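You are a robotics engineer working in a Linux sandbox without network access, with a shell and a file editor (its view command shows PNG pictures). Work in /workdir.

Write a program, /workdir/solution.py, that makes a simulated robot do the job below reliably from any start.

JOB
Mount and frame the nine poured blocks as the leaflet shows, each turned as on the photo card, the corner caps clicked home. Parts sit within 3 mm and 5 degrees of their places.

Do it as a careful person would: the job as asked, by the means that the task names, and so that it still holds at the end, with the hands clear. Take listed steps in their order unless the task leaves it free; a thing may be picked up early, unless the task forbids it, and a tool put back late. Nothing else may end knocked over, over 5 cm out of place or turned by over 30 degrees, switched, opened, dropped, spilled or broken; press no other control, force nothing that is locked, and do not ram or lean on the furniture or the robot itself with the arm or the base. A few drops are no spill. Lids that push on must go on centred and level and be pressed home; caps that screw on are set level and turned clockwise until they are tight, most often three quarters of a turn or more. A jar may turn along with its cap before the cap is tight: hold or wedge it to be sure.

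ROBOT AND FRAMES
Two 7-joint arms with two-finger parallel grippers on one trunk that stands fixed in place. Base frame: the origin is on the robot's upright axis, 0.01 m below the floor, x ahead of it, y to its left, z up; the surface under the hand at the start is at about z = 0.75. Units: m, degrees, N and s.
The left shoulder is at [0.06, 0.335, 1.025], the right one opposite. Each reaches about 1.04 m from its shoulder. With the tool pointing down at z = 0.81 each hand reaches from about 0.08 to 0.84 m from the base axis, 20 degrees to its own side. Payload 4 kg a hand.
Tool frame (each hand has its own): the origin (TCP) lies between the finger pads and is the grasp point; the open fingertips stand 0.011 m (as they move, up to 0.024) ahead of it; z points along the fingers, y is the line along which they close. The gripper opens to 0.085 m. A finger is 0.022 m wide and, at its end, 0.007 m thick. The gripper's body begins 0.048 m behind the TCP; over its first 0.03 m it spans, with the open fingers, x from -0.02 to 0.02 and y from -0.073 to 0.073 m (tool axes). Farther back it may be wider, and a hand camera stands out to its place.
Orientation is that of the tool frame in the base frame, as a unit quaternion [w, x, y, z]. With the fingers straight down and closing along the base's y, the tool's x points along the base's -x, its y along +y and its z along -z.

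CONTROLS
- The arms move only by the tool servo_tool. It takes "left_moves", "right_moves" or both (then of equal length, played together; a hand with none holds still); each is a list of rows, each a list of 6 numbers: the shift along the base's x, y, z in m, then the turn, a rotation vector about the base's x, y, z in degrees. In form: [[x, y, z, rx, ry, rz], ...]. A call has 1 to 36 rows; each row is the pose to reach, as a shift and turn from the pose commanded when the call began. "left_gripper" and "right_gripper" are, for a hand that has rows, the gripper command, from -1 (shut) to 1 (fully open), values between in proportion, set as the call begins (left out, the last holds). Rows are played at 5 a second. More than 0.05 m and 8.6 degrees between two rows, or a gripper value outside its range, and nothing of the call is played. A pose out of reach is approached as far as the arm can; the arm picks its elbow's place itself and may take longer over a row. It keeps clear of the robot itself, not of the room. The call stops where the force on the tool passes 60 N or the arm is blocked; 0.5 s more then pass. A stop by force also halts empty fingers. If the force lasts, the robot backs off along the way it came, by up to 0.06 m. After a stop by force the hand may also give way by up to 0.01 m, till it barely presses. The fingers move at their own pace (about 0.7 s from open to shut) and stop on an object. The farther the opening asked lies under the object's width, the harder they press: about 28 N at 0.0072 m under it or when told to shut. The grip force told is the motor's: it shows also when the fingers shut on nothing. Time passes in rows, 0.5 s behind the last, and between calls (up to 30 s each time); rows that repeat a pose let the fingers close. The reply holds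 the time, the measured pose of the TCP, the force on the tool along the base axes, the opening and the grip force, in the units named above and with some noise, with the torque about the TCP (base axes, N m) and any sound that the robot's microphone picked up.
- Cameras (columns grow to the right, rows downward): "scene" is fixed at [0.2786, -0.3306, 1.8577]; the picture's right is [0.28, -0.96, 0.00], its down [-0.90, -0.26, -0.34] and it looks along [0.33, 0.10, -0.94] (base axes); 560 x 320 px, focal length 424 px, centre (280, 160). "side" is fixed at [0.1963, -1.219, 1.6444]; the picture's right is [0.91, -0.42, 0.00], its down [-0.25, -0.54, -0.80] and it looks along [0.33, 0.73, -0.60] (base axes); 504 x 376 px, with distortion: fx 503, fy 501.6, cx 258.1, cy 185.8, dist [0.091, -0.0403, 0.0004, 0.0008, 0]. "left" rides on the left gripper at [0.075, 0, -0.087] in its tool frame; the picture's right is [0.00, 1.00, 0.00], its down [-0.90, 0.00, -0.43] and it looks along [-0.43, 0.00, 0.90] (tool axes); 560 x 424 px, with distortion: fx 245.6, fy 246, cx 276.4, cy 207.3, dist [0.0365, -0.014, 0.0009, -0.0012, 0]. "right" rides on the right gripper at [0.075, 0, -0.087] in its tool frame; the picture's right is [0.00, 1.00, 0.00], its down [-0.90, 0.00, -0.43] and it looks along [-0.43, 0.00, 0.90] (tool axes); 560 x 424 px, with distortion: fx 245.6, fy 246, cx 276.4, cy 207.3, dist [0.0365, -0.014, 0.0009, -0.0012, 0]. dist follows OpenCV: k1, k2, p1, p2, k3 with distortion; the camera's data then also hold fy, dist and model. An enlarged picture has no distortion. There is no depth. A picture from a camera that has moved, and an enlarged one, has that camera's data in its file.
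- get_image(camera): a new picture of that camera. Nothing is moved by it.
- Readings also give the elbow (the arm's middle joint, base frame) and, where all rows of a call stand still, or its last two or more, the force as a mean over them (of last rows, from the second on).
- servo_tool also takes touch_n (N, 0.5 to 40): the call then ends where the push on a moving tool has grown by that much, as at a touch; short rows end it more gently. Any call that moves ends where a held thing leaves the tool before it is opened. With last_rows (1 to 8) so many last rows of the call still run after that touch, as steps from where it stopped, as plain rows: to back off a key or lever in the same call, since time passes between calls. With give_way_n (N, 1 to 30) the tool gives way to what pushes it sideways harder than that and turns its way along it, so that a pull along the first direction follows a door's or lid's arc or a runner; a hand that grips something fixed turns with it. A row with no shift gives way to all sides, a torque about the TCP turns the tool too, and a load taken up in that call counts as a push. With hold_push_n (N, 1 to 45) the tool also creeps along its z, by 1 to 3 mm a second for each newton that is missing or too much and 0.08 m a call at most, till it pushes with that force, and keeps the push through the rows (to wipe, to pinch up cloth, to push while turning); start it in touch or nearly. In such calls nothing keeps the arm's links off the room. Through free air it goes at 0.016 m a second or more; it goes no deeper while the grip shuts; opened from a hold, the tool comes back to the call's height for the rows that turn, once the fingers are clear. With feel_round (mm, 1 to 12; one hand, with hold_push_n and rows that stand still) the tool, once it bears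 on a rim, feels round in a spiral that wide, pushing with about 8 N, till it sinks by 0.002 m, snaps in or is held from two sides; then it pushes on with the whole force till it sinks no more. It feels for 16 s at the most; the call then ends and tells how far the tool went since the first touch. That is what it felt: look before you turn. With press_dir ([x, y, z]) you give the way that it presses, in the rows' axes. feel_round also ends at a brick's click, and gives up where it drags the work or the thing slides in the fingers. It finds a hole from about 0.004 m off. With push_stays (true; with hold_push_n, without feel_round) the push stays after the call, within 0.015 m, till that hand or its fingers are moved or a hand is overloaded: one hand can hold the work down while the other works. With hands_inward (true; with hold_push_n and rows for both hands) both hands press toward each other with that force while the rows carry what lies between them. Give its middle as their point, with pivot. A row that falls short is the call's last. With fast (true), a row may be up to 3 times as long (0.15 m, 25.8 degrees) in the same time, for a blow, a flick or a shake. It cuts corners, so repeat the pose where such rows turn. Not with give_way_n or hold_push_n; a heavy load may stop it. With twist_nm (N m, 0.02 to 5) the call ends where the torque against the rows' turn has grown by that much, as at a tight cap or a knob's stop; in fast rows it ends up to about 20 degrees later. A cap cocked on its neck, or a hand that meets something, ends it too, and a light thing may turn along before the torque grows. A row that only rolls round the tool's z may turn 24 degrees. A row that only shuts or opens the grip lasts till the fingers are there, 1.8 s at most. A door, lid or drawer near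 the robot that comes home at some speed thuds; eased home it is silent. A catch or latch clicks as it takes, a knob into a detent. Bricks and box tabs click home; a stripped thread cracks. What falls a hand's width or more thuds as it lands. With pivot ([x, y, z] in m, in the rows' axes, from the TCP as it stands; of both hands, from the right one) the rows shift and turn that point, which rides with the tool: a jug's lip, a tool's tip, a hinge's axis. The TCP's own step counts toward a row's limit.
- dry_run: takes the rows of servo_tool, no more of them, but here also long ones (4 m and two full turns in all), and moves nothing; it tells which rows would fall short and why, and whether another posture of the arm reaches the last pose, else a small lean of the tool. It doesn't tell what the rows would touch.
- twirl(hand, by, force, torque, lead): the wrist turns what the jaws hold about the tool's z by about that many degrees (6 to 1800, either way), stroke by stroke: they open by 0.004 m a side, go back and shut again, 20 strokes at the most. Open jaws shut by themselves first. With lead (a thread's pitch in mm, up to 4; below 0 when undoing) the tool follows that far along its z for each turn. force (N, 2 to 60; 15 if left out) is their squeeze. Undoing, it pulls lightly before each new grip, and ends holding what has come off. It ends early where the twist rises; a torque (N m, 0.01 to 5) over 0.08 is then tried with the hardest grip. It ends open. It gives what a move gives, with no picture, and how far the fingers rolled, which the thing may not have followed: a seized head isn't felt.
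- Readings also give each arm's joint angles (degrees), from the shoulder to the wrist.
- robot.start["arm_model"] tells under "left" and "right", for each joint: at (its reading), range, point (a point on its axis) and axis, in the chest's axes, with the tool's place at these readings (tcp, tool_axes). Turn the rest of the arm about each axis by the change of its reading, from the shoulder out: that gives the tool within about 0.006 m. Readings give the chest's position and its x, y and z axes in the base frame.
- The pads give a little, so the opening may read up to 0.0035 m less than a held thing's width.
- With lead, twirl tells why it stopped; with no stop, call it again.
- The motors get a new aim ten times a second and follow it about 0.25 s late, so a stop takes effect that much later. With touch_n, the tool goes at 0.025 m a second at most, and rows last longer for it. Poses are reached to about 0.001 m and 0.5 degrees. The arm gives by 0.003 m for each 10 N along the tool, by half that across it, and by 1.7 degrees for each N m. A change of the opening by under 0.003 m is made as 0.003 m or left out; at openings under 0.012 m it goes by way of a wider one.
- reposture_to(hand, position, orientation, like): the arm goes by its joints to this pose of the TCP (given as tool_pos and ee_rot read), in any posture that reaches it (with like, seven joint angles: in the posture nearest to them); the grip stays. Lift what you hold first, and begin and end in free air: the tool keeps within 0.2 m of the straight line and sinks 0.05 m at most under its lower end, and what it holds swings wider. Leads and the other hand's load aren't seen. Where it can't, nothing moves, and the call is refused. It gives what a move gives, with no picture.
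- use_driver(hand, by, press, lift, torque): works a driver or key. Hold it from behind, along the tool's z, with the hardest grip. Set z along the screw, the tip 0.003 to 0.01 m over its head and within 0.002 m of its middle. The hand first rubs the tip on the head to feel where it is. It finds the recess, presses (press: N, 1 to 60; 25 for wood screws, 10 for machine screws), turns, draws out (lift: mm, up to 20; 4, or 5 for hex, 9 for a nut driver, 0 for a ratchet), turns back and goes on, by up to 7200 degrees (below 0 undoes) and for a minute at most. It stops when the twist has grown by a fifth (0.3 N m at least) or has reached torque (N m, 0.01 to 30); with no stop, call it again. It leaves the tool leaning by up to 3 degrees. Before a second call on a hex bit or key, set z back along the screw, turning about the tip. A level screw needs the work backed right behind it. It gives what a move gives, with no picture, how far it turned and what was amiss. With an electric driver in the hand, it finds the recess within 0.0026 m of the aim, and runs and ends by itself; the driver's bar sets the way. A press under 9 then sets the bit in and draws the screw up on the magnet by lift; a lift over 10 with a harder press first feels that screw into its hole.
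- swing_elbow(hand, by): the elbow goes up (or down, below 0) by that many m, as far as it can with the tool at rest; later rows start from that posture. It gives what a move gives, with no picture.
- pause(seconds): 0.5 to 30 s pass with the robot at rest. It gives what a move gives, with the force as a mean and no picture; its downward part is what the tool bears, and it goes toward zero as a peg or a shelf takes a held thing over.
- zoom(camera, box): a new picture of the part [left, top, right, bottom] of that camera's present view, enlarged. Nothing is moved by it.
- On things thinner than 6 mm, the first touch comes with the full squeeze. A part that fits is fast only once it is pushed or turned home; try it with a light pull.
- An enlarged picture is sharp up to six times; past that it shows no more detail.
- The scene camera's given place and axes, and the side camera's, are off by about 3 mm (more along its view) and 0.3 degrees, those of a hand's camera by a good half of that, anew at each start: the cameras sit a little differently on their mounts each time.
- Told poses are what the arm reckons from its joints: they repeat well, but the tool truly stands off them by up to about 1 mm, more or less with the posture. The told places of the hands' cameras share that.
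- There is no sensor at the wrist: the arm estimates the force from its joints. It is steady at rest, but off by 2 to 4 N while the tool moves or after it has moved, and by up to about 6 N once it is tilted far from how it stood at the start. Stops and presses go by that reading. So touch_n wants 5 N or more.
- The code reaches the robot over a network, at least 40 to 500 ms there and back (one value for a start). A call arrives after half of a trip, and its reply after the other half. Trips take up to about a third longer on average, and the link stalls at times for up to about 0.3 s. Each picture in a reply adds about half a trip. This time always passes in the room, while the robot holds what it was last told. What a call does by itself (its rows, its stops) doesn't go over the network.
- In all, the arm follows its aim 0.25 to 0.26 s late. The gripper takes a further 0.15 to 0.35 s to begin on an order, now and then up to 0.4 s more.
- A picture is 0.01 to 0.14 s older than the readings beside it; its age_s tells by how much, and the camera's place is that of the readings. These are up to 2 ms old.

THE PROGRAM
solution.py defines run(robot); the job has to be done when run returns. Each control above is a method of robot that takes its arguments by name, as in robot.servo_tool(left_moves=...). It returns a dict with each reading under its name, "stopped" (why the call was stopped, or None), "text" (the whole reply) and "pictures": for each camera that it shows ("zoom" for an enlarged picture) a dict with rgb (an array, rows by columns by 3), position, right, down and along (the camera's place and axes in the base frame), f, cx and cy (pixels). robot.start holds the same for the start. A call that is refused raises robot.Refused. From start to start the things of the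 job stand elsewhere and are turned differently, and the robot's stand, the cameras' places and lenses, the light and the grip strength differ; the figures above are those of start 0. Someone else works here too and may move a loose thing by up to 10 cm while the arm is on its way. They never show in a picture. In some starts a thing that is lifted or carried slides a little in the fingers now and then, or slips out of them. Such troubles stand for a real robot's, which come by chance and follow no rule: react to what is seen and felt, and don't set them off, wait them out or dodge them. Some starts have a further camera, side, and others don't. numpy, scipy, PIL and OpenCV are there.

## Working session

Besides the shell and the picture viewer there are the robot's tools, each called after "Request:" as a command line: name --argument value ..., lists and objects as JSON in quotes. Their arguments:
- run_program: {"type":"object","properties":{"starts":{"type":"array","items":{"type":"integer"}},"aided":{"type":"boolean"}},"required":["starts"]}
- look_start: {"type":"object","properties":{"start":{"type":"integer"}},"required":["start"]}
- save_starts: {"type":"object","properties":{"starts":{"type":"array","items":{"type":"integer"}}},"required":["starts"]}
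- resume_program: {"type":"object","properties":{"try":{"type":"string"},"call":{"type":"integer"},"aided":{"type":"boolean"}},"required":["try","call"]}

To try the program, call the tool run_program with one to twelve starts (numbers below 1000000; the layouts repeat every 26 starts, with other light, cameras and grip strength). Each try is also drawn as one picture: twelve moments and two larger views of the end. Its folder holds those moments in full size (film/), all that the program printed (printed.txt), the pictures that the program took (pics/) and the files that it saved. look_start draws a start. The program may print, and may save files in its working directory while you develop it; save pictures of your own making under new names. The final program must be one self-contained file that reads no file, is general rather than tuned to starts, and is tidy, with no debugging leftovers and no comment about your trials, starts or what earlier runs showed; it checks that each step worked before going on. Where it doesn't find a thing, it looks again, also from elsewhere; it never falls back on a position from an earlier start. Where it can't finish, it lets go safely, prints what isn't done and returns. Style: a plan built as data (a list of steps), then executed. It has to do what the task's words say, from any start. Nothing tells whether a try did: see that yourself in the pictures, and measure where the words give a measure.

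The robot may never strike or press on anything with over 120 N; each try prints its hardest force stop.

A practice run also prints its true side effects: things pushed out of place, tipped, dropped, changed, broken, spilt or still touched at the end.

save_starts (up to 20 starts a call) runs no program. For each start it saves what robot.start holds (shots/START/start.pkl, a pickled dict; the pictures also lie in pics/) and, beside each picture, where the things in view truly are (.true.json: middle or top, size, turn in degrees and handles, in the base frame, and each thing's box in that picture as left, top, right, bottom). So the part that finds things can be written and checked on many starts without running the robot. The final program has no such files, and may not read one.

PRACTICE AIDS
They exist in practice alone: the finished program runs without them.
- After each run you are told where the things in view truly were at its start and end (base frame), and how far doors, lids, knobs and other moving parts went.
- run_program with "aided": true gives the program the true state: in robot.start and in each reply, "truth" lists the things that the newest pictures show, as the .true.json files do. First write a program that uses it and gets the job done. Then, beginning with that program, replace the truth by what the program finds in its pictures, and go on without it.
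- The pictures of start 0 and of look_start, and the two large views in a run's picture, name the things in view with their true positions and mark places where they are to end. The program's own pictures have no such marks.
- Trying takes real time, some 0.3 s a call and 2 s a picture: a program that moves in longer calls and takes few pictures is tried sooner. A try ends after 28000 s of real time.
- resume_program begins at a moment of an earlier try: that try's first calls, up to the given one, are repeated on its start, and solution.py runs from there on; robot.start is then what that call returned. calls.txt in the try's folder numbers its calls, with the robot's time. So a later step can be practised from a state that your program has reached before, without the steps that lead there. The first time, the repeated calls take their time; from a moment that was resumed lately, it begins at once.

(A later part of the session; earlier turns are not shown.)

View /tmp/m.png

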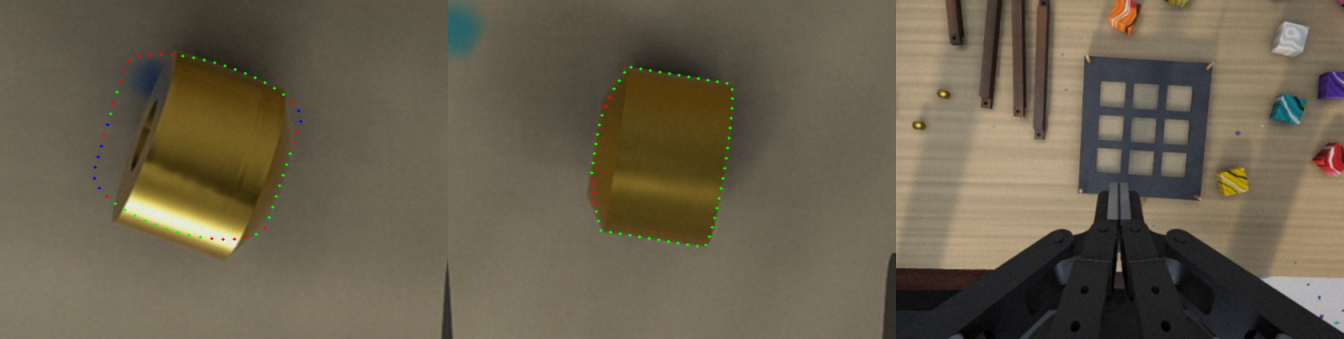

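```bash
cd /workdir && wc -l src/*.py && cat src/p1_base.py src/p2_card.py
```

```text
   443 src/p1_base.py
    56 src/p2_card.py
   245 src/p2_parts.py
   142 src/p3_rig.py
   171 src/p4_plan.py
   347 src/p5_bench.py
   500 src/p6_job.py
    54 src/p7_run.py
  1958 total
"""Mounts nine poured blocks on their backing board and frames them.

The job is a list of steps (make_plan) that Job carries out. Everything is found with
the two hand cameras, which are first calibrated on the board. Poses are 4 x 4 matrices
in the base frame; a part's origin is the middle of its underside. The board's x points
to its hanger, and a block's x to the top of its tile on the photo card.
"""
import contextlib
import itertools
from dataclasses import dataclass, field

import cv2
import numpy as np
from scipy import ndimage
from scipy.optimize import least_squares, linear_sum_assignment
from scipy.spatial.transform import Rotation

# The kit (m).
BOARD = np.array([0.254, 0.234, 0.015])
POCKET, POCKET_DEPTH, PITCH = 0.0462, 0.003, 0.062
PIN_X, PIN_Y, PIN_RADIUS, PIN_TOP = 0.118, 0.108, 0.003, 0.036
LAP, HOLE_RADIUS, CAP_RIM = 0.018, 0.0037, 0.010
PHOTO, TILE, TILE_PITCH = 0.248, 0.0714, 0.0814
SIZE = {"block": np.array([0.045, 0.045, 0.018]), "long rail": np.array([0.254, 0.018, 0.014]),
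        "short rail": np.array([0.234, 0.018, 0.014]), "cap": np.array([0.016, 0.016, 0.012])}
COUNT = {"block": 1, "long rail": 2, "short rail": 2, "cap": 4}    # of parts that are alike
ROUNDING = {"block": 0.001, "long rail": 0.0005, "short rail": 0.0005}
POCKETS = [np.array([(1 - row) * PITCH, (1 - column) * PITCH, BOARD[2] - POCKET_DEPTH])
           for row in range(3) for column in range(3)]
PINS = [np.array([x, y, 0.0]) for x in (PIN_X, -PIN_X) for y in (PIN_Y, -PIN_Y)]

# The robot (m).
HANDS = ("right", "left")
SIDE = {"right": -1, "left": 1}
SHOULDER = {hand: np.array([0.06, 0.335 * SIDE[hand], 1.025]) for hand in HANDS}
UPPER_ARM, FOREARM, WRIST_TO_TCP, REACH, FULL_OPENING = 0.421, 0.314, 0.3095, 0.72, 0.085
LEAST_BEND = 17.0     # degrees; a straighter wrist may flip over
NOMINAL_TABLE = 0.742
UP = np.array([0.0, 0.0, 1.0])
SIDEWAYS = np.array([[1.0, 0, 0], [0, 1, 0], [-1, 0, 0], [0, -1, 0]])
CORNERS = np.array(list(itertools.product((-1, 1), repeat=3)), float)


class Trouble(Exception):
    """Something did not work out; the step it belongs to may be tried again."""


# ---------------------------------------------------------------- geometry

def frame(position=(0, 0, 0), yaw=0.0, rotation=None):
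    pose = np.eye(4)
    c, s = np.cos(np.radians(yaw)), np.sin(np.radians(yaw))
    pose[:3, :3] = [[c, -s, 0], [s, c, 0], [0, 0, 1]] if rotation is None else rotation
    pose[:3, 3] = position
    return pose


def inverse(pose):
    return frame(-pose[:3, :3].T @ pose[:3, 3], rotation=pose[:3, :3].T)


def apply(pose, points):
    return np.asarray(points, float) @ pose[:3, :3].T + pose[:3, 3]


def shifted(pose, shift):
    return frame(shift) @ pose


def at_height(pose, z):
    return shifted(pose, UP * (z - pose[2, 3]))


def from_twist(twist):
    return frame(twist[:3], rotation=cv2.Rodrigues(np.array(twist[3:6], float))[0])


def to_twist(pose):
    return np.r_[pose[:3, 3], Rotation.from_matrix(pose[:3, :3]).as_rotvec()]


def wrap(angle, period=360.0):
    return (angle + period / 2) % period - period / 2


def heading(vector):
    return np.degrees(np.arctan2(vector[..., 1], vector[..., 0]))


def yaw_of(pose):
    """Where the x axis of an upright part, or of a tool with its fingers down, points."""
    return wrap(heading(pose[..., :3, 1]) - 90 * np.sign(pose[..., 2, 2]))


def tilt_of(pose):
    return np.degrees(np.arccos(np.clip(pose[2, 2], -1, 1)))


def unit(vectors):
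    return vectors / (np.linalg.norm(vectors, axis=-1, keepdims=True) + 1e-12)


def apart(pose, other):
    return np.linalg.norm(pose[:2, 3] - other[:2, 3])


def grid(xs, ys, z=0.0):
    x, y = np.meshgrid(xs, ys, indexing="ij")
    return np.stack([x, y, np.full_like(x, z)], axis=-1)


def tool_pose(position, yaw, lean=0.0, roll=0.0):
    """Fingers down, the camera on the side that yaw points to, the fingertips swung that way by lean."""
    turn = Rotation.from_euler("ZYX", [yaw, -lean, 180 + roll], degrees=True)
    return frame(position, rotation=turn.as_matrix())


def bearing(hand, position):
    return heading(np.asarray(position) - SHOULDER[hand])


def tool_numbers(hand, pose):
    """Position, yaw, lean and roll; yaw is unwrapped about the middle of the wrist's range."""
    yaw, pitch, roll = Rotation.from_matrix(pose[:3, :3]).as_euler("ZYX", degrees=True)
    middle = bearing(hand, wrist_of(pose))
    return np.r_[pose[:3, 3], middle + wrap(yaw - middle), -pitch, wrap(roll - 180)]


def wrist_of(pose):
    return pose[..., :3, 3] - WRIST_TO_TCP * pose[..., :3, 2]


def stretch(hand, pose):
    return np.linalg.norm(wrist_of(pose) - SHOULDER[hand], axis=-1)


def wrist_angles(hand, pose):
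    """With the elbow up: how far the tool is bent down from the forearm's line, and the last joint's angle."""
    arm = wrist_of(pose) - SHOULDER[hand]
    length, outward = np.linalg.norm(arm, axis=-1, keepdims=True), unit(arm * [1, 1, 0])
    rise = np.arcsin(arm[..., 2:] / length) - np.arccos(
        np.clip((FOREARM ** 2 + length ** 2 - UPPER_ARM ** 2) / (2 * FOREARM * length), -1, 1))
    forearm, below = np.cos(rise) * outward + np.sin(rise) * UP, np.sin(rise) * outward - np.cos(rise) * UP
    bend = np.arcsin(np.clip((pose[..., :3, 2] * below).sum(-1), -1, 1))
    return np.degrees(bend), heading((forearm[..., None] * pose[..., :3, :3]).sum(-2))


def reachable(hand, pose, spare=0.0):
    wrist = wrist_of(pose)
    bend, twist = wrist_angles(hand, pose)
    return ((stretch(hand, pose) < REACH - spare) & (wrist[..., 0] > 0.2)
            & (np.linalg.norm((wrist - SHOULDER[hand])[..., :2], axis=-1) > 0.27)
            & (bend > LEAST_BEND + 200 * spare) & (abs(twist) < 152 - 500 * spare)
            & (abs(wrap(yaw_of(pose) - bearing(hand, wrist))) < 170))


def fingertip(opening):
    """How far the fingertips stand ahead of the TCP."""
    return np.sqrt(0.0565 ** 2 - (opening / 2 - 0.0065) ** 2) - 0.0325


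def gripper_hulls(opening):
    """The gripper as convex pieces, each given by its corners in the tool frame."""
    def piece(*sections):
        return np.array([[sign * x, y, z] for x, inner, outer, z in sections
                         for sign in (-1, 1) for y in (inner, outer)])
    y, z = opening / 2, fingertip(opening)
    half = [piece((0.011, y, y + 0.007, z), (0.011, y, y + 0.0145, z - 0.038)),
            piece((0.0135, y, y + 0.021, z - 0.037), (0.0145, y + 0.004, y + 0.026, z - 0.068)),
            piece((0.0135, y + 0.015, y + 0.03, z - 0.046), (0.0145, 0.03, 0.068, -0.09)),
            piece((0.0195, y + 0.001, y + 0.02, z - 0.046), (0.0195, 0.004, 0.022, -0.087))]
    return half + [hull * [1, -1, 1] for hull in half] + [
        piece((0.02, -0.022, 0.022, -0.055), (0.031, -0.04, 0.04, -0.085))]


CAMERA_MOUNT = frame([0.075, 0, -0.087], rotation=np.array([[0, -0.9028, -0.43], [1, 0, 0], [0, -0.43, 0.9028]]))


# ---------------------------------------------------------------- pictures

class View:
    """A picture of a hand camera, with the means to go between the room and its pixels."""

    def __init__(self, picture, tool, opening, correction):
        self.rgb = np.ascontiguousarray(picture["rgb"])
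        self.colours = self.rgb.astype(np.float32)
        self.focal = np.array([picture["f"], picture.get("fy", picture["f"])], float)
        self.centre = np.array([picture["cx"], picture["cy"]], float) - 0.5
        self.distortion = np.array(picture.get("dist", np.zeros(5)), float)
        u, _, vt = np.linalg.svd(np.array([picture["right"], picture["down"], picture["along"]], float).T)
        self.told = frame(picture["position"], rotation=u @ vt)
        self.tool, self.opening = tool, opening
        self.correct(correction)

    def correct(self, correction):
        """Takes on a correction of the camera's mount and masks the gripper."""
        self.pose = self.told @ correction
        self.eye = self.pose[:3, 3]
        self.free = np.ones(self.rgb.shape[:2], np.uint8)
        for hull in gripper_hulls(self.opening):
            corners = (hull[:, None] + 0.0012 * CORNERS).reshape(-1, 3)
            pixels = self.project(apply(self.tool, corners))
            cv2.fillConvexPoly(self.free, cv2.convexHull(np.clip(pixels, -2e4, 2e4).astype(np.int32)), 0)

    def project(self, points):
        local = (points - self.eye) @ self.pose[:3, :3]
        depth = np.maximum(local[..., 2], 1e-3)
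        x, y = local[..., 0] / depth, local[..., 1] / depth
        if self.distortion.any():
            k1, k2, p1, p2, k3 = self.distortion
            r2 = np.minimum(x * x + y * y, 2.5)
            gain = 1 + r2 * (k1 + r2 * (k2 + r2 * k3)) + 2 * np.clip(p1 * y + p2 * x, -0.01, 0.01)
            x, y = x * gain + p2 * r2, y * gain + p1 * r2
        return np.stack([x, y], axis=-1) * self.focal + self.centre

    def normalised(self, pixels):
        scaled = (np.asarray(pixels, float).reshape(-1, 1, 2) - self.centre) / self.focal
        return cv2.undistortPoints(scaled, np.eye(3), self.distortion).reshape(-1, 2)

    def read(self, pixels):
        """Colours at a 2-D array of pixels, and which of them show the room."""
        pixels = np.clip(pixels, -10, 1e4).astype(np.float32)
        colours = cv2.remap(self.colours, pixels, None, cv2.INTER_LINEAR, borderMode=cv2.BORDER_REPLICATE)
        return colours, cv2.remap(self.free, pixels, None, cv2.INTER_NEAREST) > 0

    def sample(self, points):
        return self.read(self.project(points))

    def shows(self, points):
        pixels = np.clip(self.project(np.reshape(points, (-1, 1, 3))), -10, 1e4).astype(np.float32)
        return cv2.remap(self.free, pixels, None, cv2.INTER_NEAREST).ravel() > 0


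def hidden(eye, points, boxes):
    """Which points lie, as seen from eye, behind one of the boxes (pose, half sizes)."""
    result = np.zeros(len(points), bool)
    for pose, half in boxes:
        back = inverse(pose)
        start = apply(back, points)
        way = apply(back, eye) - start + 1e-12
        first, second = (-half - start) / way, (half - start) / way
        enter, leave = np.minimum(first, second).max(1), np.maximum(first, second).min(1)
        result |= (enter < leave) & (leave > 0) & (enter < 1)
    return result


# ---------------------------------------------------------------- fitting outlines
# An outline is an array of rows: a point, the edge's direction there, and the way out of the
# thing across that edge.

def edge(start, end, outward, spacing=0.004, margin=0.002):
    start, end = np.asarray(start, float), np.asarray(end, float)
    length = np.linalg.norm(end - start)
    along = (end - start) / length
    steps = np.linspace(margin, length - margin, max(2, int(length / spacing)))
    return np.hstack([start + steps[:, None] * along, np.tile(np.r_[along, outward], (len(steps), 1))])


def ring(centre, radius, count=32):
    angles = np.linspace(0, 2 * np.pi, count, endpoint=False)
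    outward = np.c_[np.cos(angles), np.sin(angles), np.zeros(count)]
    return np.hstack([centre + radius * outward, np.cross(UP, outward), outward])


def flanks(centre, radius, low, high, eye, spacing):
    """The two upright sides of a cylinder as seen from eye."""
    across = unit(np.cross(UP, eye - centre))
    return np.vstack([edge(centre + radius * side + UP * low, centre + radius * side + UP * high,
                           side, spacing, 0.001) for side in (across, -across)])


def turned_inside_out(outline):
    return outline * np.r_[np.ones(6), -np.ones(3)]


def slope(profiles):
    return ndimage.gaussian_filter1d(profiles, 2.0, axis=1, order=1, mode="nearest")


def dark_to_light(colours):
    red = colours @ np.float32([0.6, 0.4, 0.0])
    return slope(red) / (red.mean(1, keepdims=True) + 20)


def any_change(colours):
    return np.linalg.norm(slope(colours), axis=2) / (1.7 * colours.mean((1, 2))[:, None] + 30)


@dataclass
class Fit:
    pose: np.ndarray
    share: float = 0.0
    count: int = 0
    information: np.ndarray = field(default_factory=lambda: np.zeros((6, 6)))

    def good(self, share=0.6, count=20):
        return self.share >= share and self.count >= count


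def seek_edges(view, pose, outline, reach, contrast, blockers):
    """Looks across each visible outline point for the edge in the picture."""
    points = apply(pose, outline[:, :3])
    visible = view.shows(points) & ~hidden(view.eye, points, blockers)
    if not visible.any():
        return None
    outline, points = outline[visible], points[visible]
    pixels = view.project(points)
    along = unit(view.project(points + 1e-4 * outline[:, 3:6] @ pose[:3, :3].T) - pixels)
    out = view.project(points + 1e-4 * outline[:, 6:9] @ pose[:3, :3].T) - pixels
    normal = along[:, ::-1] * [1, -1]
    normal *= np.where((normal * out).sum(1) < 0, -1, 1)[:, None]
    scale = view.focal[0] / np.maximum((points - view.eye) @ view.pose[:3, 2], 0.03)
    span = np.maximum(reach * scale, 2.0)
    steps = np.arange(-np.ceil(span.max()) - 2, np.ceil(span.max()) + 2.1, 0.5)
    lines = pixels[:, None] + steps[:, None] * normal[:, None]
    reads = [view.read(lines + offset * along[:, None]) for offset in (-1.5, 0, 1.5)]
    strength = contrast(sum(colours for colours, _ in reads) / 3) * reads[1][1]
    peaks = (strength == ndimage.maximum_filter1d(strength, 3, axis=1)) & (abs(steps) <= span[:, None])
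    rating = np.where(peaks, strength * (1 - 0.6 * (steps / span[:, None]) ** 2), 0)
    best, rows = np.clip(rating.argmax(1), 1, len(steps) - 2), np.arange(len(points))
    before, top, after = (strength[rows, best + k] for k in (-1, 0, 1))
    offset = steps[best] + 0.25 * np.clip((after - before) / np.maximum(2 * top - before - after, 1e-9), -1, 1)
    weight = np.clip((top * peaks[rows, best] - 0.004) / 0.012, 0, 1)
    return view, outline[:, :3], pixels + offset[:, None] * normal, normal, weight, scale


def fit_outline(views, pose, outline, slack, reaches, contrast=dark_to_light, blockers=()):
    """Moves pose till outline(eye) lies on the edges in the views.

    slack tells how far the pose may be off along and about its own axes (m, degrees).
    """
    start = pose
    stiffness = np.diag(1 / np.r_[slack[:3], np.radians(slack[3:])] ** 2)
    nudges = [from_twist(1e-5 * row) for row in np.eye(6)]
    for reach in reaches:
        found = [seek_edges(view, pose, outline(apply(inverse(pose), view.eye)), reach, contrast, blockers)
                 for view in views]
        found = [item for item in found if item is not None]
        if not found:
            return Fit(start)
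        weight, scale = (np.concatenate([item[k] for item in found]) for k in (4, 5))
        noise = np.maximum(0.45, 0.00012 * scale)

        def misfit(trial):
            return np.concatenate([((view.project(apply(trial, points)) - pixels) * normal).sum(1)
                                   for view, points, pixels, normal, _, _ in found])

        for shrink in (1.0, 0.6, 0.4, 0.25, 0.15, 0.15):
            error = misfit(pose)
            jacobian = np.stack([(misfit(pose @ nudge) - error) / 1e-5 for nudge in nudges], axis=1)
            width = np.maximum(2 * noise, shrink * reach * scale)
            trust = weight / (1 + (error / width) ** 2) ** 2 / (2 * noise) ** 2
            information = jacobian.T @ (jacobian * trust[:, None])
            pull = jacobian.T @ (trust * error) + stiffness @ to_twist(inverse(start) @ pose)
            pose = pose @ from_twist(-np.linalg.solve(information + stiffness, pull))
    agrees = (abs(misfit(pose)) < 2.5 * noise) & (weight > 0.15)
    return Fit(pose, agrees.mean(), int(agrees.sum()), information)


# ---------------------------------------------------------------- the board

def pin_outline(eye, pin):
    """The sides and the far rim of a pin, which is light on a dark ground."""
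    rim = ring(pin + UP * (PIN_TOP - 0.001), PIN_RADIUS, 24)
    far = ((eye - rim[:, :3]) * rim[:, 6:]).sum(1) < 0
    return turned_inside_out(np.vstack([rim[far], flanks(pin, PIN_RADIUS, BOARD[2], PIN_TOP - 0.001, eye, 0.002)]))


def board_outline(eye, empty=range(9), rails=()):
    """The edges of the dark mat, of its empty pockets and of the pins; rails are the places of mounted ones."""
    rows = [pin_outline(eye, pin) for pin in PINS]
    for centre, half, sign in [(np.zeros(3), BOARD / 2, 1)] + [(POCKETS[k], np.full(3, POCKET / 2), -1) for k in empty]:
        for normal in SIDEWAYS:
            middle, along = centre + half * normal, half * np.cross(UP, normal)
            if (eye - middle) @ (sign * normal) > 0:
                middle[2] = BOARD[2] - POCKET_DEPTH
            else:
                middle[2] = BOARD[2] + SIZE["long rail"][2] * any(sign > 0 and rail @ normal > 0.1 for rail in rails)
            rows.append(edge(middle - along, middle + along, sign * normal, 0.005 if sign < 0 else 0.003, 0.004))
    return np.vstack(rows)


def spot_board(view, table, empty):
    """A rough pose of the board (either way round) from the pattern of its dark mat, and a score."""
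    cell = 0.004
    points = grid(np.arange(0.15, 1.1, cell), np.arange(-0.65, 0.65, cell), table + BOARD[2])
    colours, seen = view.sample(points)
    warmth = np.log(colours[..., 0] + 8) * 2 - np.log(colours[..., 2] + 8)
    dark = np.where(seen, np.clip((np.percentile(warmth[seen], 65) - warmth - 0.6) / 0.3, -1, 1), 0)
    local = grid(*[np.arange(-48, 49) * cell] * 2)
    best = (-1.0, None)
    for yaw in range(-90, 90, 3):
        x, y, _ = np.moveaxis(apply(frame(yaw=-yaw), local), -1, 0)
        outside = np.maximum(abs(x) - BOARD[0] / 2, abs(y) - BOARD[1] / 2)
        pocket = ((np.maximum(abs(wrap(x, PITCH)), abs(wrap(y, PITCH))) < POCKET / 2)
                  & (np.maximum(abs(x), abs(y)) < 1.5 * PITCH))
        mat = (outside < 0) & ~pocket
        light = ((outside > 0) & (outside < 0.012)) | (pocket & (len(empty) > 4))
        pattern = (mat / mat.sum() - light / light.sum()) / 2
        score = cv2.filter2D(dark.astype(np.float32), -1, pattern.astype(np.float32), borderType=cv2.BORDER_CONSTANT)
        if score.max() > best[0]:
            best = (score.max(), frame([*points.reshape(-1, 3)[score.argmax(), :2], table], yaw))
    return best


def goldness(colours):
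    logs = np.log(colours + 8.0)
    return (logs[..., 0] + logs[..., 1]) / 2 - logs[..., 2]


def hanger_evidence(view, board):
    """How much the place beyond the board's +x edge looks like the brass hanger; None if unseen."""
    points = apply(board, grid(BOARD[0] / 2 + np.arange(0.004, 0.026, 0.001), np.arange(-0.02, 0.02, 0.001), 0.004))
    colours, seen = view.sample(points)
    if not seen.all():
        return None
    gold = goldness(colours)
    halves = np.split(gold - np.percentile(gold, 30), 2, axis=1)
    return min(np.percentile(half, 92) for half in halves)


def calibrate(views, fits, board):
    """The camera mount's correction and the board's pose that make all views of the board agree.

    The board's height is known from touching it.
    """
    arm = np.diag(np.r_[[0.00025] * 3, [0.0008] * 3] ** 2)
    weights = [np.linalg.cholesky(np.linalg.inv(np.linalg.inv(fit.information + np.eye(6)) + arm)).T for fit in fits]
    seen = [inverse(view.pose) @ fit.pose for view, fit in zip(views, fits)]

    def level(x):
        return frame(board[:3, 3] + x[6:9], yaw_of(board) + np.degrees(x[9]))

    def misfit(x):
        back, correction = inverse(level(x)), from_twist(x[:6])
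        return np.concatenate([weight @ to_twist(back @ view.told @ correction @ pose)
                               for weight, view, pose in zip(weights, views, seen)]
                              + [x[:3] / 0.002, x[3:6] / 0.004, x[8:9] / 0.0003])

    x = least_squares(misfit, np.zeros(10), x_scale=1e-3, loss="soft_l1", f_scale=2.0).x
    return from_twist(x[:6]), level(x)


# ---------------------------------------------------------------- the photo card

def spot_photo(view):
    """The corners (pixels, clockwise from top left) of the largest colourful four-sided patch."""
    low, high = view.rgb.min(2), view.rgb.max(2)
    hue = cv2.cvtColor(view.rgb, cv2.COLOR_RGB2HSV)[..., 0]
    vivid = (high - low > 0.45 * high) & (high > 60)
    best, corners = 60, None
    for level in range(50, 200, 12):
        mask = cv2.morphologyEx(((low < level) & (view.free > 0)).astype(np.uint8), cv2.MORPH_OPEN, np.ones((3, 3)))
        for contour in cv2.findContours(mask, cv2.RETR_LIST, cv2.CHAIN_APPROX_SIMPLE)[0]:
            area = cv2.contourArea(contour)
            quad = cv2.approxPolyDP(cv2.convexHull(contour), 0.13 * np.sqrt(area), True)[:, 0]
            if area < 3000 or len(quad) != 4:
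                continue
            inside, filled = np.zeros((2, *mask.shape), np.uint8)
            cv2.fillConvexPoly(inside, quad, 1)
            cv2.drawContours(filled, [contour], 0, 1, -1)
            likeness = (inside & filled).sum() / (inside | filled).sum()
            hues = np.sort(np.histogram(hue[(inside > 0) & vivid], 6, (0, 180))[0])
            score = hues[:4].sum() * likeness ** 8
            if likeness > 0.9 and score > best:
                quad = quad[np.argsort(heading(quad - quad.mean(0)))]
                best, corners = score, quad.astype(float)
    return corners


def photo_outline(_eye):
    return np.vstack([edge(PHOTO / 2 * (n - np.cross(UP, n)), PHOTO / 2 * (n + np.cross(UP, n)), n) for n in SIDEWAYS])


def locate_photo(view):
    corners = spot_photo(view)
    if corners is None:
        return None
    model = PHOTO / 2 * np.array([[1.0, 1, 0], [1, -1, 0], [-1, -1, 0], [-1, 1, 0]])
    _, turn, place = cv2.solvePnP(model, view.normalised(corners), np.eye(3), None, flags=cv2.SOLVEPNP_IPPE)
    rough = view.pose @ from_twist(np.r_[place.ravel(), turn.ravel()])
    fit = fit_outline([view], rough, photo_outline, [0.03] * 3 + [10] * 3, (0.012, 0.006, 0.003))
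    return fit.pose if fit.good() else None


def read_photo(view, photo):
    """The nine tiles, row by row from the hanger's side; None if the view doesn't show them all."""
    fit = fit_outline([view], photo, photo_outline, [0.01] * 3 + [3] * 3, (0.004, 0.002, 0.001))
    margin = grid(PHOTO / 2 + np.linspace(0.002, 0.006, 5), np.linspace(-0.025, 0.025, 50))
    photo = max((fit.pose @ frame(yaw=yaw) for yaw in (0, 90, 180, 270)),
                key=lambda pose: np.ptp(goldness(view.sample(apply(pose, margin))[0]).mean(0)))
    steps = ((np.arange(90) + 0.5) / 90 - 0.5) * TILE
    samples = [view.sample(apply(photo, grid(steps, steps) + pocket * [1, 1, 0] * TILE_PITCH / PITCH))
               for pocket in POCKETS]
    if not fit.good(0.8) or not all(seen.all() for _, seen in samples):
        return None
    return [colours for colours, _ in samples]
```

```bash
cd /workdir && cat src/p2_parts.py
```

```text
# ---------------------------------------------------------------- loose parts

class Overhead:
    """A view laid flat on a level plane, with its colours told relative to the table's."""

    CELL = 0.002

    def __init__(self, view, z, centre=None, radius=0.44):
        centre = view.eye if centre is None else centre
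        steps = np.arange(-radius, radius, self.CELL)
        self.points = grid(centre[0] + steps, centre[1] + steps, z)
        self.colours, self.seen = view.sample(self.points)
        self.light, self.red, self.gold = np.moveaxis(tones(self.colours) - table_tone(view), -1, 0)

    def bare(self):
        return looks_bare(self.light, self.red, self.gold) & self.seen

    def brown(self):
        tinted = (3 * self.red - 2 * self.gold > 0.08) & (self.red > -0.02) & self.seen
        return tinted * np.clip((-self.light - 0.1) / 0.3, 0, 1)

    def mean_over(self, values, inner, outer):
        """The mean of values over a ring round each cell."""
        count = int(outer / self.CELL) + 1
        distance = np.hypot(*np.mgrid[-count:count + 1, -count:count + 1]) * self.CELL
        return smear(values, (distance >= inner) & (distance <= outer))

    def peaks(self, score, least, spacing):
        top = (score > least) & (score == ndimage.maximum_filter(score, int(2 * spacing / self.CELL) | 1))
        return sorted(zip(*np.nonzero(top)), key=lambda cell: -score[cell])


def smear(values, kernel):
    return cv2.filter2D(np.float32(values), -1, np.float32(kernel / kernel.sum()), borderType=cv2.BORDER_CONSTANT)


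def tones(colours):
    """Lightness, redness and goldness on a logarithmic scale."""
    logs = np.log(colours + 8.0)
    return np.stack([logs[..., 1], logs[..., 0] - logs[..., 1], goldness(colours)], axis=-1)


def table_tone(view):
    """The commonest light, warm colour of a view."""
    values = tones(cv2.blur(view.rgb, (5, 5))[::5, ::5][view.free[::5, ::5] > 0].astype(np.float32))
    values = values[values[:, 0] > np.percentile(values[:, 0], 92) - 0.55]
    trials = values[::len(values) // 150 + 1]
    alike = (abs(values - trials[:, None]) < [0.3, 0.05, 0.08]).all(2)
    return np.median(values[alike[np.argmax(alike.sum(1) * np.clip(trials[:, 2], 0.02, 0.2))]], axis=0)


def looks_bare(light, red, gold):
    return (light > -0.6) & (light < 0.5) & (abs(red) < 0.12) & (gold > -0.14 + 0.2 * np.maximum(light, 0)) & (gold < 0.2)


def contrasts(patches):
    """Colour patches (..., pixels, 3) as unit vectors that don't depend on light and glare."""
    centred = patches - patches.mean(-2, keepdims=True)
    return unit(centred.reshape(*patches.shape[:-2], -1)).astype(np.float32)


def tile_colours(tile, points, blur):
    """What the top of a block shows at points of its own frame."""
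    pixel = SIZE["block"][0] / len(tile)
    where = (points[..., 1::-1] / pixel + len(tile) / 2 - 0.5).astype(np.float32)
    return cv2.remap(cv2.GaussianBlur(tile, (0, 0), blur / pixel), where, None, cv2.INTER_LINEAR,
                     borderMode=cv2.BORDER_REPLICATE)


def spot_blocks(overhead, tiles):
    """(likeness, tile number, pose) wherever the top of a block looks like one of the tiles."""
    rows, columns = np.mgrid[-10:11, -10:11]
    disc = np.hypot(rows, columns) <= 10.5
    offsets = np.c_[rows[disc], columns[disc], np.zeros(disc.sum())] * overhead.CELL
    yaws = np.arange(0, 360, 6)
    turned = np.array([apply(frame(yaw=-yaw), offsets) for yaw in yaws])
    bank = np.vstack([contrasts(tile_colours(tile, turned, 0.0014)) for tile in tiles.values()])
    colours = cv2.GaussianBlur(overhead.colours, (0, 0), 0.5)
    likely = (overhead.mean_over(overhead.bare(), 0, 0.02) < 0.7) & (overhead.mean_over(overhead.seen, 0, 0.021) > 0.98)
    score, choice = np.zeros(likely.shape), np.zeros(likely.shape, int)
    cells = np.argwhere(likely)
    for chunk in np.array_split(cells, len(cells) // 2000 + 1):
        if len(chunk):
            i, j = chunk.T
            patches = colours[np.clip(i[:, None] + rows[disc], 0, len(colours) - 1),
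                              np.clip(j[:, None] + columns[disc], 0, len(colours) - 1)]
            likeness = contrasts(patches) @ bank.T
            score[i, j], choice[i, j] = likeness.max(1), likeness.argmax(1)
    return [(score[cell], list(tiles)[choice[cell] // len(yaws)],
             frame(overhead.points[cell] - UP * SIZE["block"][2], yaws[choice[cell] % len(yaws)]))
            for cell in overhead.peaks(score, 0.55, 0.016)]


def match_block(view, pose, tile, slack):
    """Moves a block's pose till its top lies on its tile's pattern; gives the pose and the likeness."""
    steps = np.linspace(-0.0205, 0.0205, 42)
    points = grid(steps, steps, SIZE["block"][2])
    start, slack = pose, np.r_[slack[:3], np.radians(slack[3:])]
    wanted, likeness = tile_colours(tile, points, 0.0004), 0.0
    for blur in (2.5, 1.0):
        seen = view.sample(apply(pose, points))[1].astype(np.float32)
        if seen.mean() < 0.5:
            return start, 0.0

        def pattern(colours):
            def smooth(width):
                return (cv2.GaussianBlur(colours * seen[..., None], (0, 0), width)
                        / (cv2.GaussianBlur(seen, (0, 0), width)[..., None] + 1e-6))
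            return contrasts((smooth(blur) - smooth(9.0))[seen > 0])

        def shown(trial):
            return pattern(view.sample(apply(trial, points))[0])

        target = pattern(wanted)
        nudges = np.diag([2e-4] * 3 + [1e-2] * 3)
        for _ in range(6):
            now = shown(pose)
            jacobian = np.stack([(shown(pose @ from_twist(n)) - now) / n.sum() for n in nudges], axis=1) / 0.03
            pull = jacobian.T @ (now - target) / 0.03 + to_twist(inverse(start) @ pose) / slack ** 2
            pose = pose @ from_twist(-np.linalg.solve(jacobian.T @ jacobian + np.diag(slack ** -2.0), pull))
        likeness = float(shown(pose) @ target)
    return pose, likeness


def spot_rails(overhead):
    """(score, pose) for each long, narrow brown bar."""
    brown = overhead.brown()
    local = grid(*[np.arange(-72, 73) * overhead.CELL] * 2)
    yaws = np.arange(-90, 90, 2.5)
    score, choice = np.full(brown.shape, -1.0), np.zeros(brown.shape)
    for yaw in yaws:
        x, y, _ = np.moveaxis(abs(apply(frame(yaw=-yaw), local)), -1, 0)
        bar = np.clip((0.14 - x) / 0.035, 0, 1) * np.clip((0.011 - y) / 0.005, 0, 1)
        value = smear(brown, bar) - smear(brown, (x < 0.12) & (abs(y - 0.018) < 0.003))
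        choice[value > score] = yaw
        score = np.maximum(score, value)
    return [(score[cell], frame(overhead.points[cell] - UP * SIZE["long rail"][2] / 2, choice[cell]))
            for cell in overhead.peaks(score, 0.52, 0.014)]


def spot_caps(overhead, on_table):
    """(score, pose) for each small brass spot, with on_table only for those that the bare table surrounds."""
    gold = np.clip(overhead.gold, 0, 0.5) * overhead.seen * (overhead.red < 0.7 * overhead.gold)
    score = overhead.mean_over(gold, 0, 0.008) - 1.5 * overhead.mean_over(gold, 0.013, 0.018)
    if on_table:
        score *= overhead.mean_over(overhead.bare(), 0.013, 0.02) > 0.55
    return [(score[cell], frame(overhead.points[cell] - UP * SIZE["cap"][2] / 2))
            for cell in overhead.peaks(score, 0.22, 0.012)]


def solids(kind):
    """A part as boxes (pose in its frame, half sizes)."""
    half = SIZE[kind] / 2
    if "rail" not in kind:
        return [(frame(UP * half), half)]
    tongue = half[2] * (0.5 if kind == "long rail" else 1.5)
    return [(frame(UP * half), half - [LAP, 0, 0])] + [
        (frame([end * (half[0] - LAP / 2), 0, tongue]), np.array([LAP, LAP, half[2]]) / 2) for end in (1, -1)]


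def attitude(kind, turned):
    """A part's own frame when it lies overturned by so many quarter turns: a rail rolls, a cap tips toward +x."""
    rotation = Rotation.from_euler("y" if kind == "cap" else "x", 90 * turned, degrees=True).as_matrix()
    return frame(UP * abs(rotation @ SIZE[kind]) / 2, rotation=rotation) @ frame(-UP * SIZE[kind] / 2)


def cap_outline(eye):
    radius, height = SIZE["cap"][0] / 2, SIZE["cap"][2]
    rings = [(radius, 0.0)] + [(radius * k, height - (height - CAP_RIM) * k * k) for k in (1, 0.7, 0.35)]
    surface = np.vstack([ring(UP * z, r, 48)[:, :3] for r, z in rings])
    sight = unit(UP * height / 2 - eye)
    flat = (surface - eye) @ np.linalg.svd(sight[None])[2][1:].T / ((surface - eye) @ sight)[:, None]
    hull = surface[cv2.convexHull(np.float32(flat * 1e4), returnPoints=False).ravel()]
    sides = np.roll(hull, -1, axis=0) - hull
    ways = np.r_[0, np.cumsum(np.linalg.norm(np.cross(sides, sight), axis=1))]
    place = np.interp(np.linspace(0, ways[-1], 56, endpoint=False), ways, np.arange(len(ways)))
    side = place.astype(int)
    points = hull[side] + (place - side)[:, None] * sides[side]
    return np.hstack([points, unit(sides[side]), unit(points - UP * height / 2)])


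def part_outline(kind, eye, turned=0):
    """A part's silhouette as seen from eye (in its own frame), with the holes of a rail."""
    if turned:
        pose = attitude(kind, turned)
        rows = part_outline(kind, apply(inverse(pose), eye))
        return (rows.reshape(-1, 3) @ pose[:3, :3].T).reshape(-1, 9) + np.r_[pose[:3, 3], np.zeros(6)]
    if kind == "cap":
        return cap_outline(eye)
    rows = []
    for pose, half in solids(kind):
        normals = [sign * axis for axis in np.eye(3) for sign in (1, -1)]
        facing = [(eye - pose[:3, 3] - half * normal) @ normal > 0 for normal in normals]
        for (a, front), (b, back) in itertools.permutations(zip(normals, facing), 2):
            if front and not back and a @ b == 0:
                middle, along = pose[:3, 3] + half * (a + b), half * np.cross(a, b)
                grazing = unit(np.cross(along, eye - middle))
                middle += ROUNDING[kind] * (grazing * np.sign(grazing @ (a + b)) - a - b)
                spacing = 0.003 if np.linalg.norm(along) > 0.05 else 0.0015
                rows.append(edge(middle - along, middle + along, a + b, spacing, 0.002))
    rows = np.vstack(rows)
    beside = rows[:, :3] + 0.0008 * rows[:, 6:]
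    rows = [rows[~hidden(eye, 2 * beside - eye, solids(kind))]]
    if "rail" in kind:
        length, _, height = SIZE[kind]
        middle = height * (0.25 if kind == "long rail" else 0.75)
        face = np.sign(eye[2] - middle)
        holes = np.vstack([ring([end * (length - LAP) / 2, 0, middle + face * height / 4], HOLE_RADIUS, 16) for end in (1, -1)])
        steep = face * unit(eye - holes[:, :3])[:, 2] > 0.3
        rows.append(holes[steep & ~hidden(eye, holes[:, :3] + 0.0003 * face * UP, solids(kind))])
    return np.vstack(rows)


def fit_part(views, kind, pose, slack, reaches, blockers=(), turned=0):
    return fit_outline(views, pose, lambda eye: part_outline(kind, eye, turned), slack, reaches, any_change, blockers)


def shows_hole(view, pose):
    """Whether the top of a cap is an even face round a hole rather than its shining dome."""
    tops = np.array([ring(UP * SIZE["cap"], radius, 48)[:, :3] for radius in np.linspace(0.001, 0.0064, 10)])
    logs = np.log(view.sample(apply(pose, tops))[0] + 8)
    face = np.median(logs[-4:], axis=(0, 1))
    hole, unevenness = (np.percentile(np.linalg.norm(rings - face, axis=-1), level) for rings, level in ((logs[:3], 50), (logs[-4:], 80)))
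    print("      hole", round(hole, 3), round(unevenness, 3))  #D
    return hole > 3 * unevenness


def rail_ends(view, kind, pose):
    """How well each end of a rail agrees with the view."""
    def end_outline(eye, sign):
        rows = part_outline(kind, eye)
        return rows[(sign * rows[:, 0] > SIZE[kind][0] / 2 - LAP + 0.002) & (abs(rows[:, 3]) < 0.99)]
    return [fit_outline([view], pose, lambda eye: end_outline(eye, sign), [1e-5] * 3 + [1e-3] * 3, (0.002,), any_change)
            for sign in (1, -1)]


def identify_rail(view, pose, slack):
    """(quality, kind, pose) of the rail that lies at about this pose."""
    options = []
    for kind in ("long rail", "short rail"):
        fit = fit_part([view], kind, pose, slack, (0.007, 0.004, 0.002))
        options.append((fit.share * min(end.share for end in rail_ends(view, kind, fit.pose)), kind, fit.pose))
    return max(options, key=lambda option: option[0])
```

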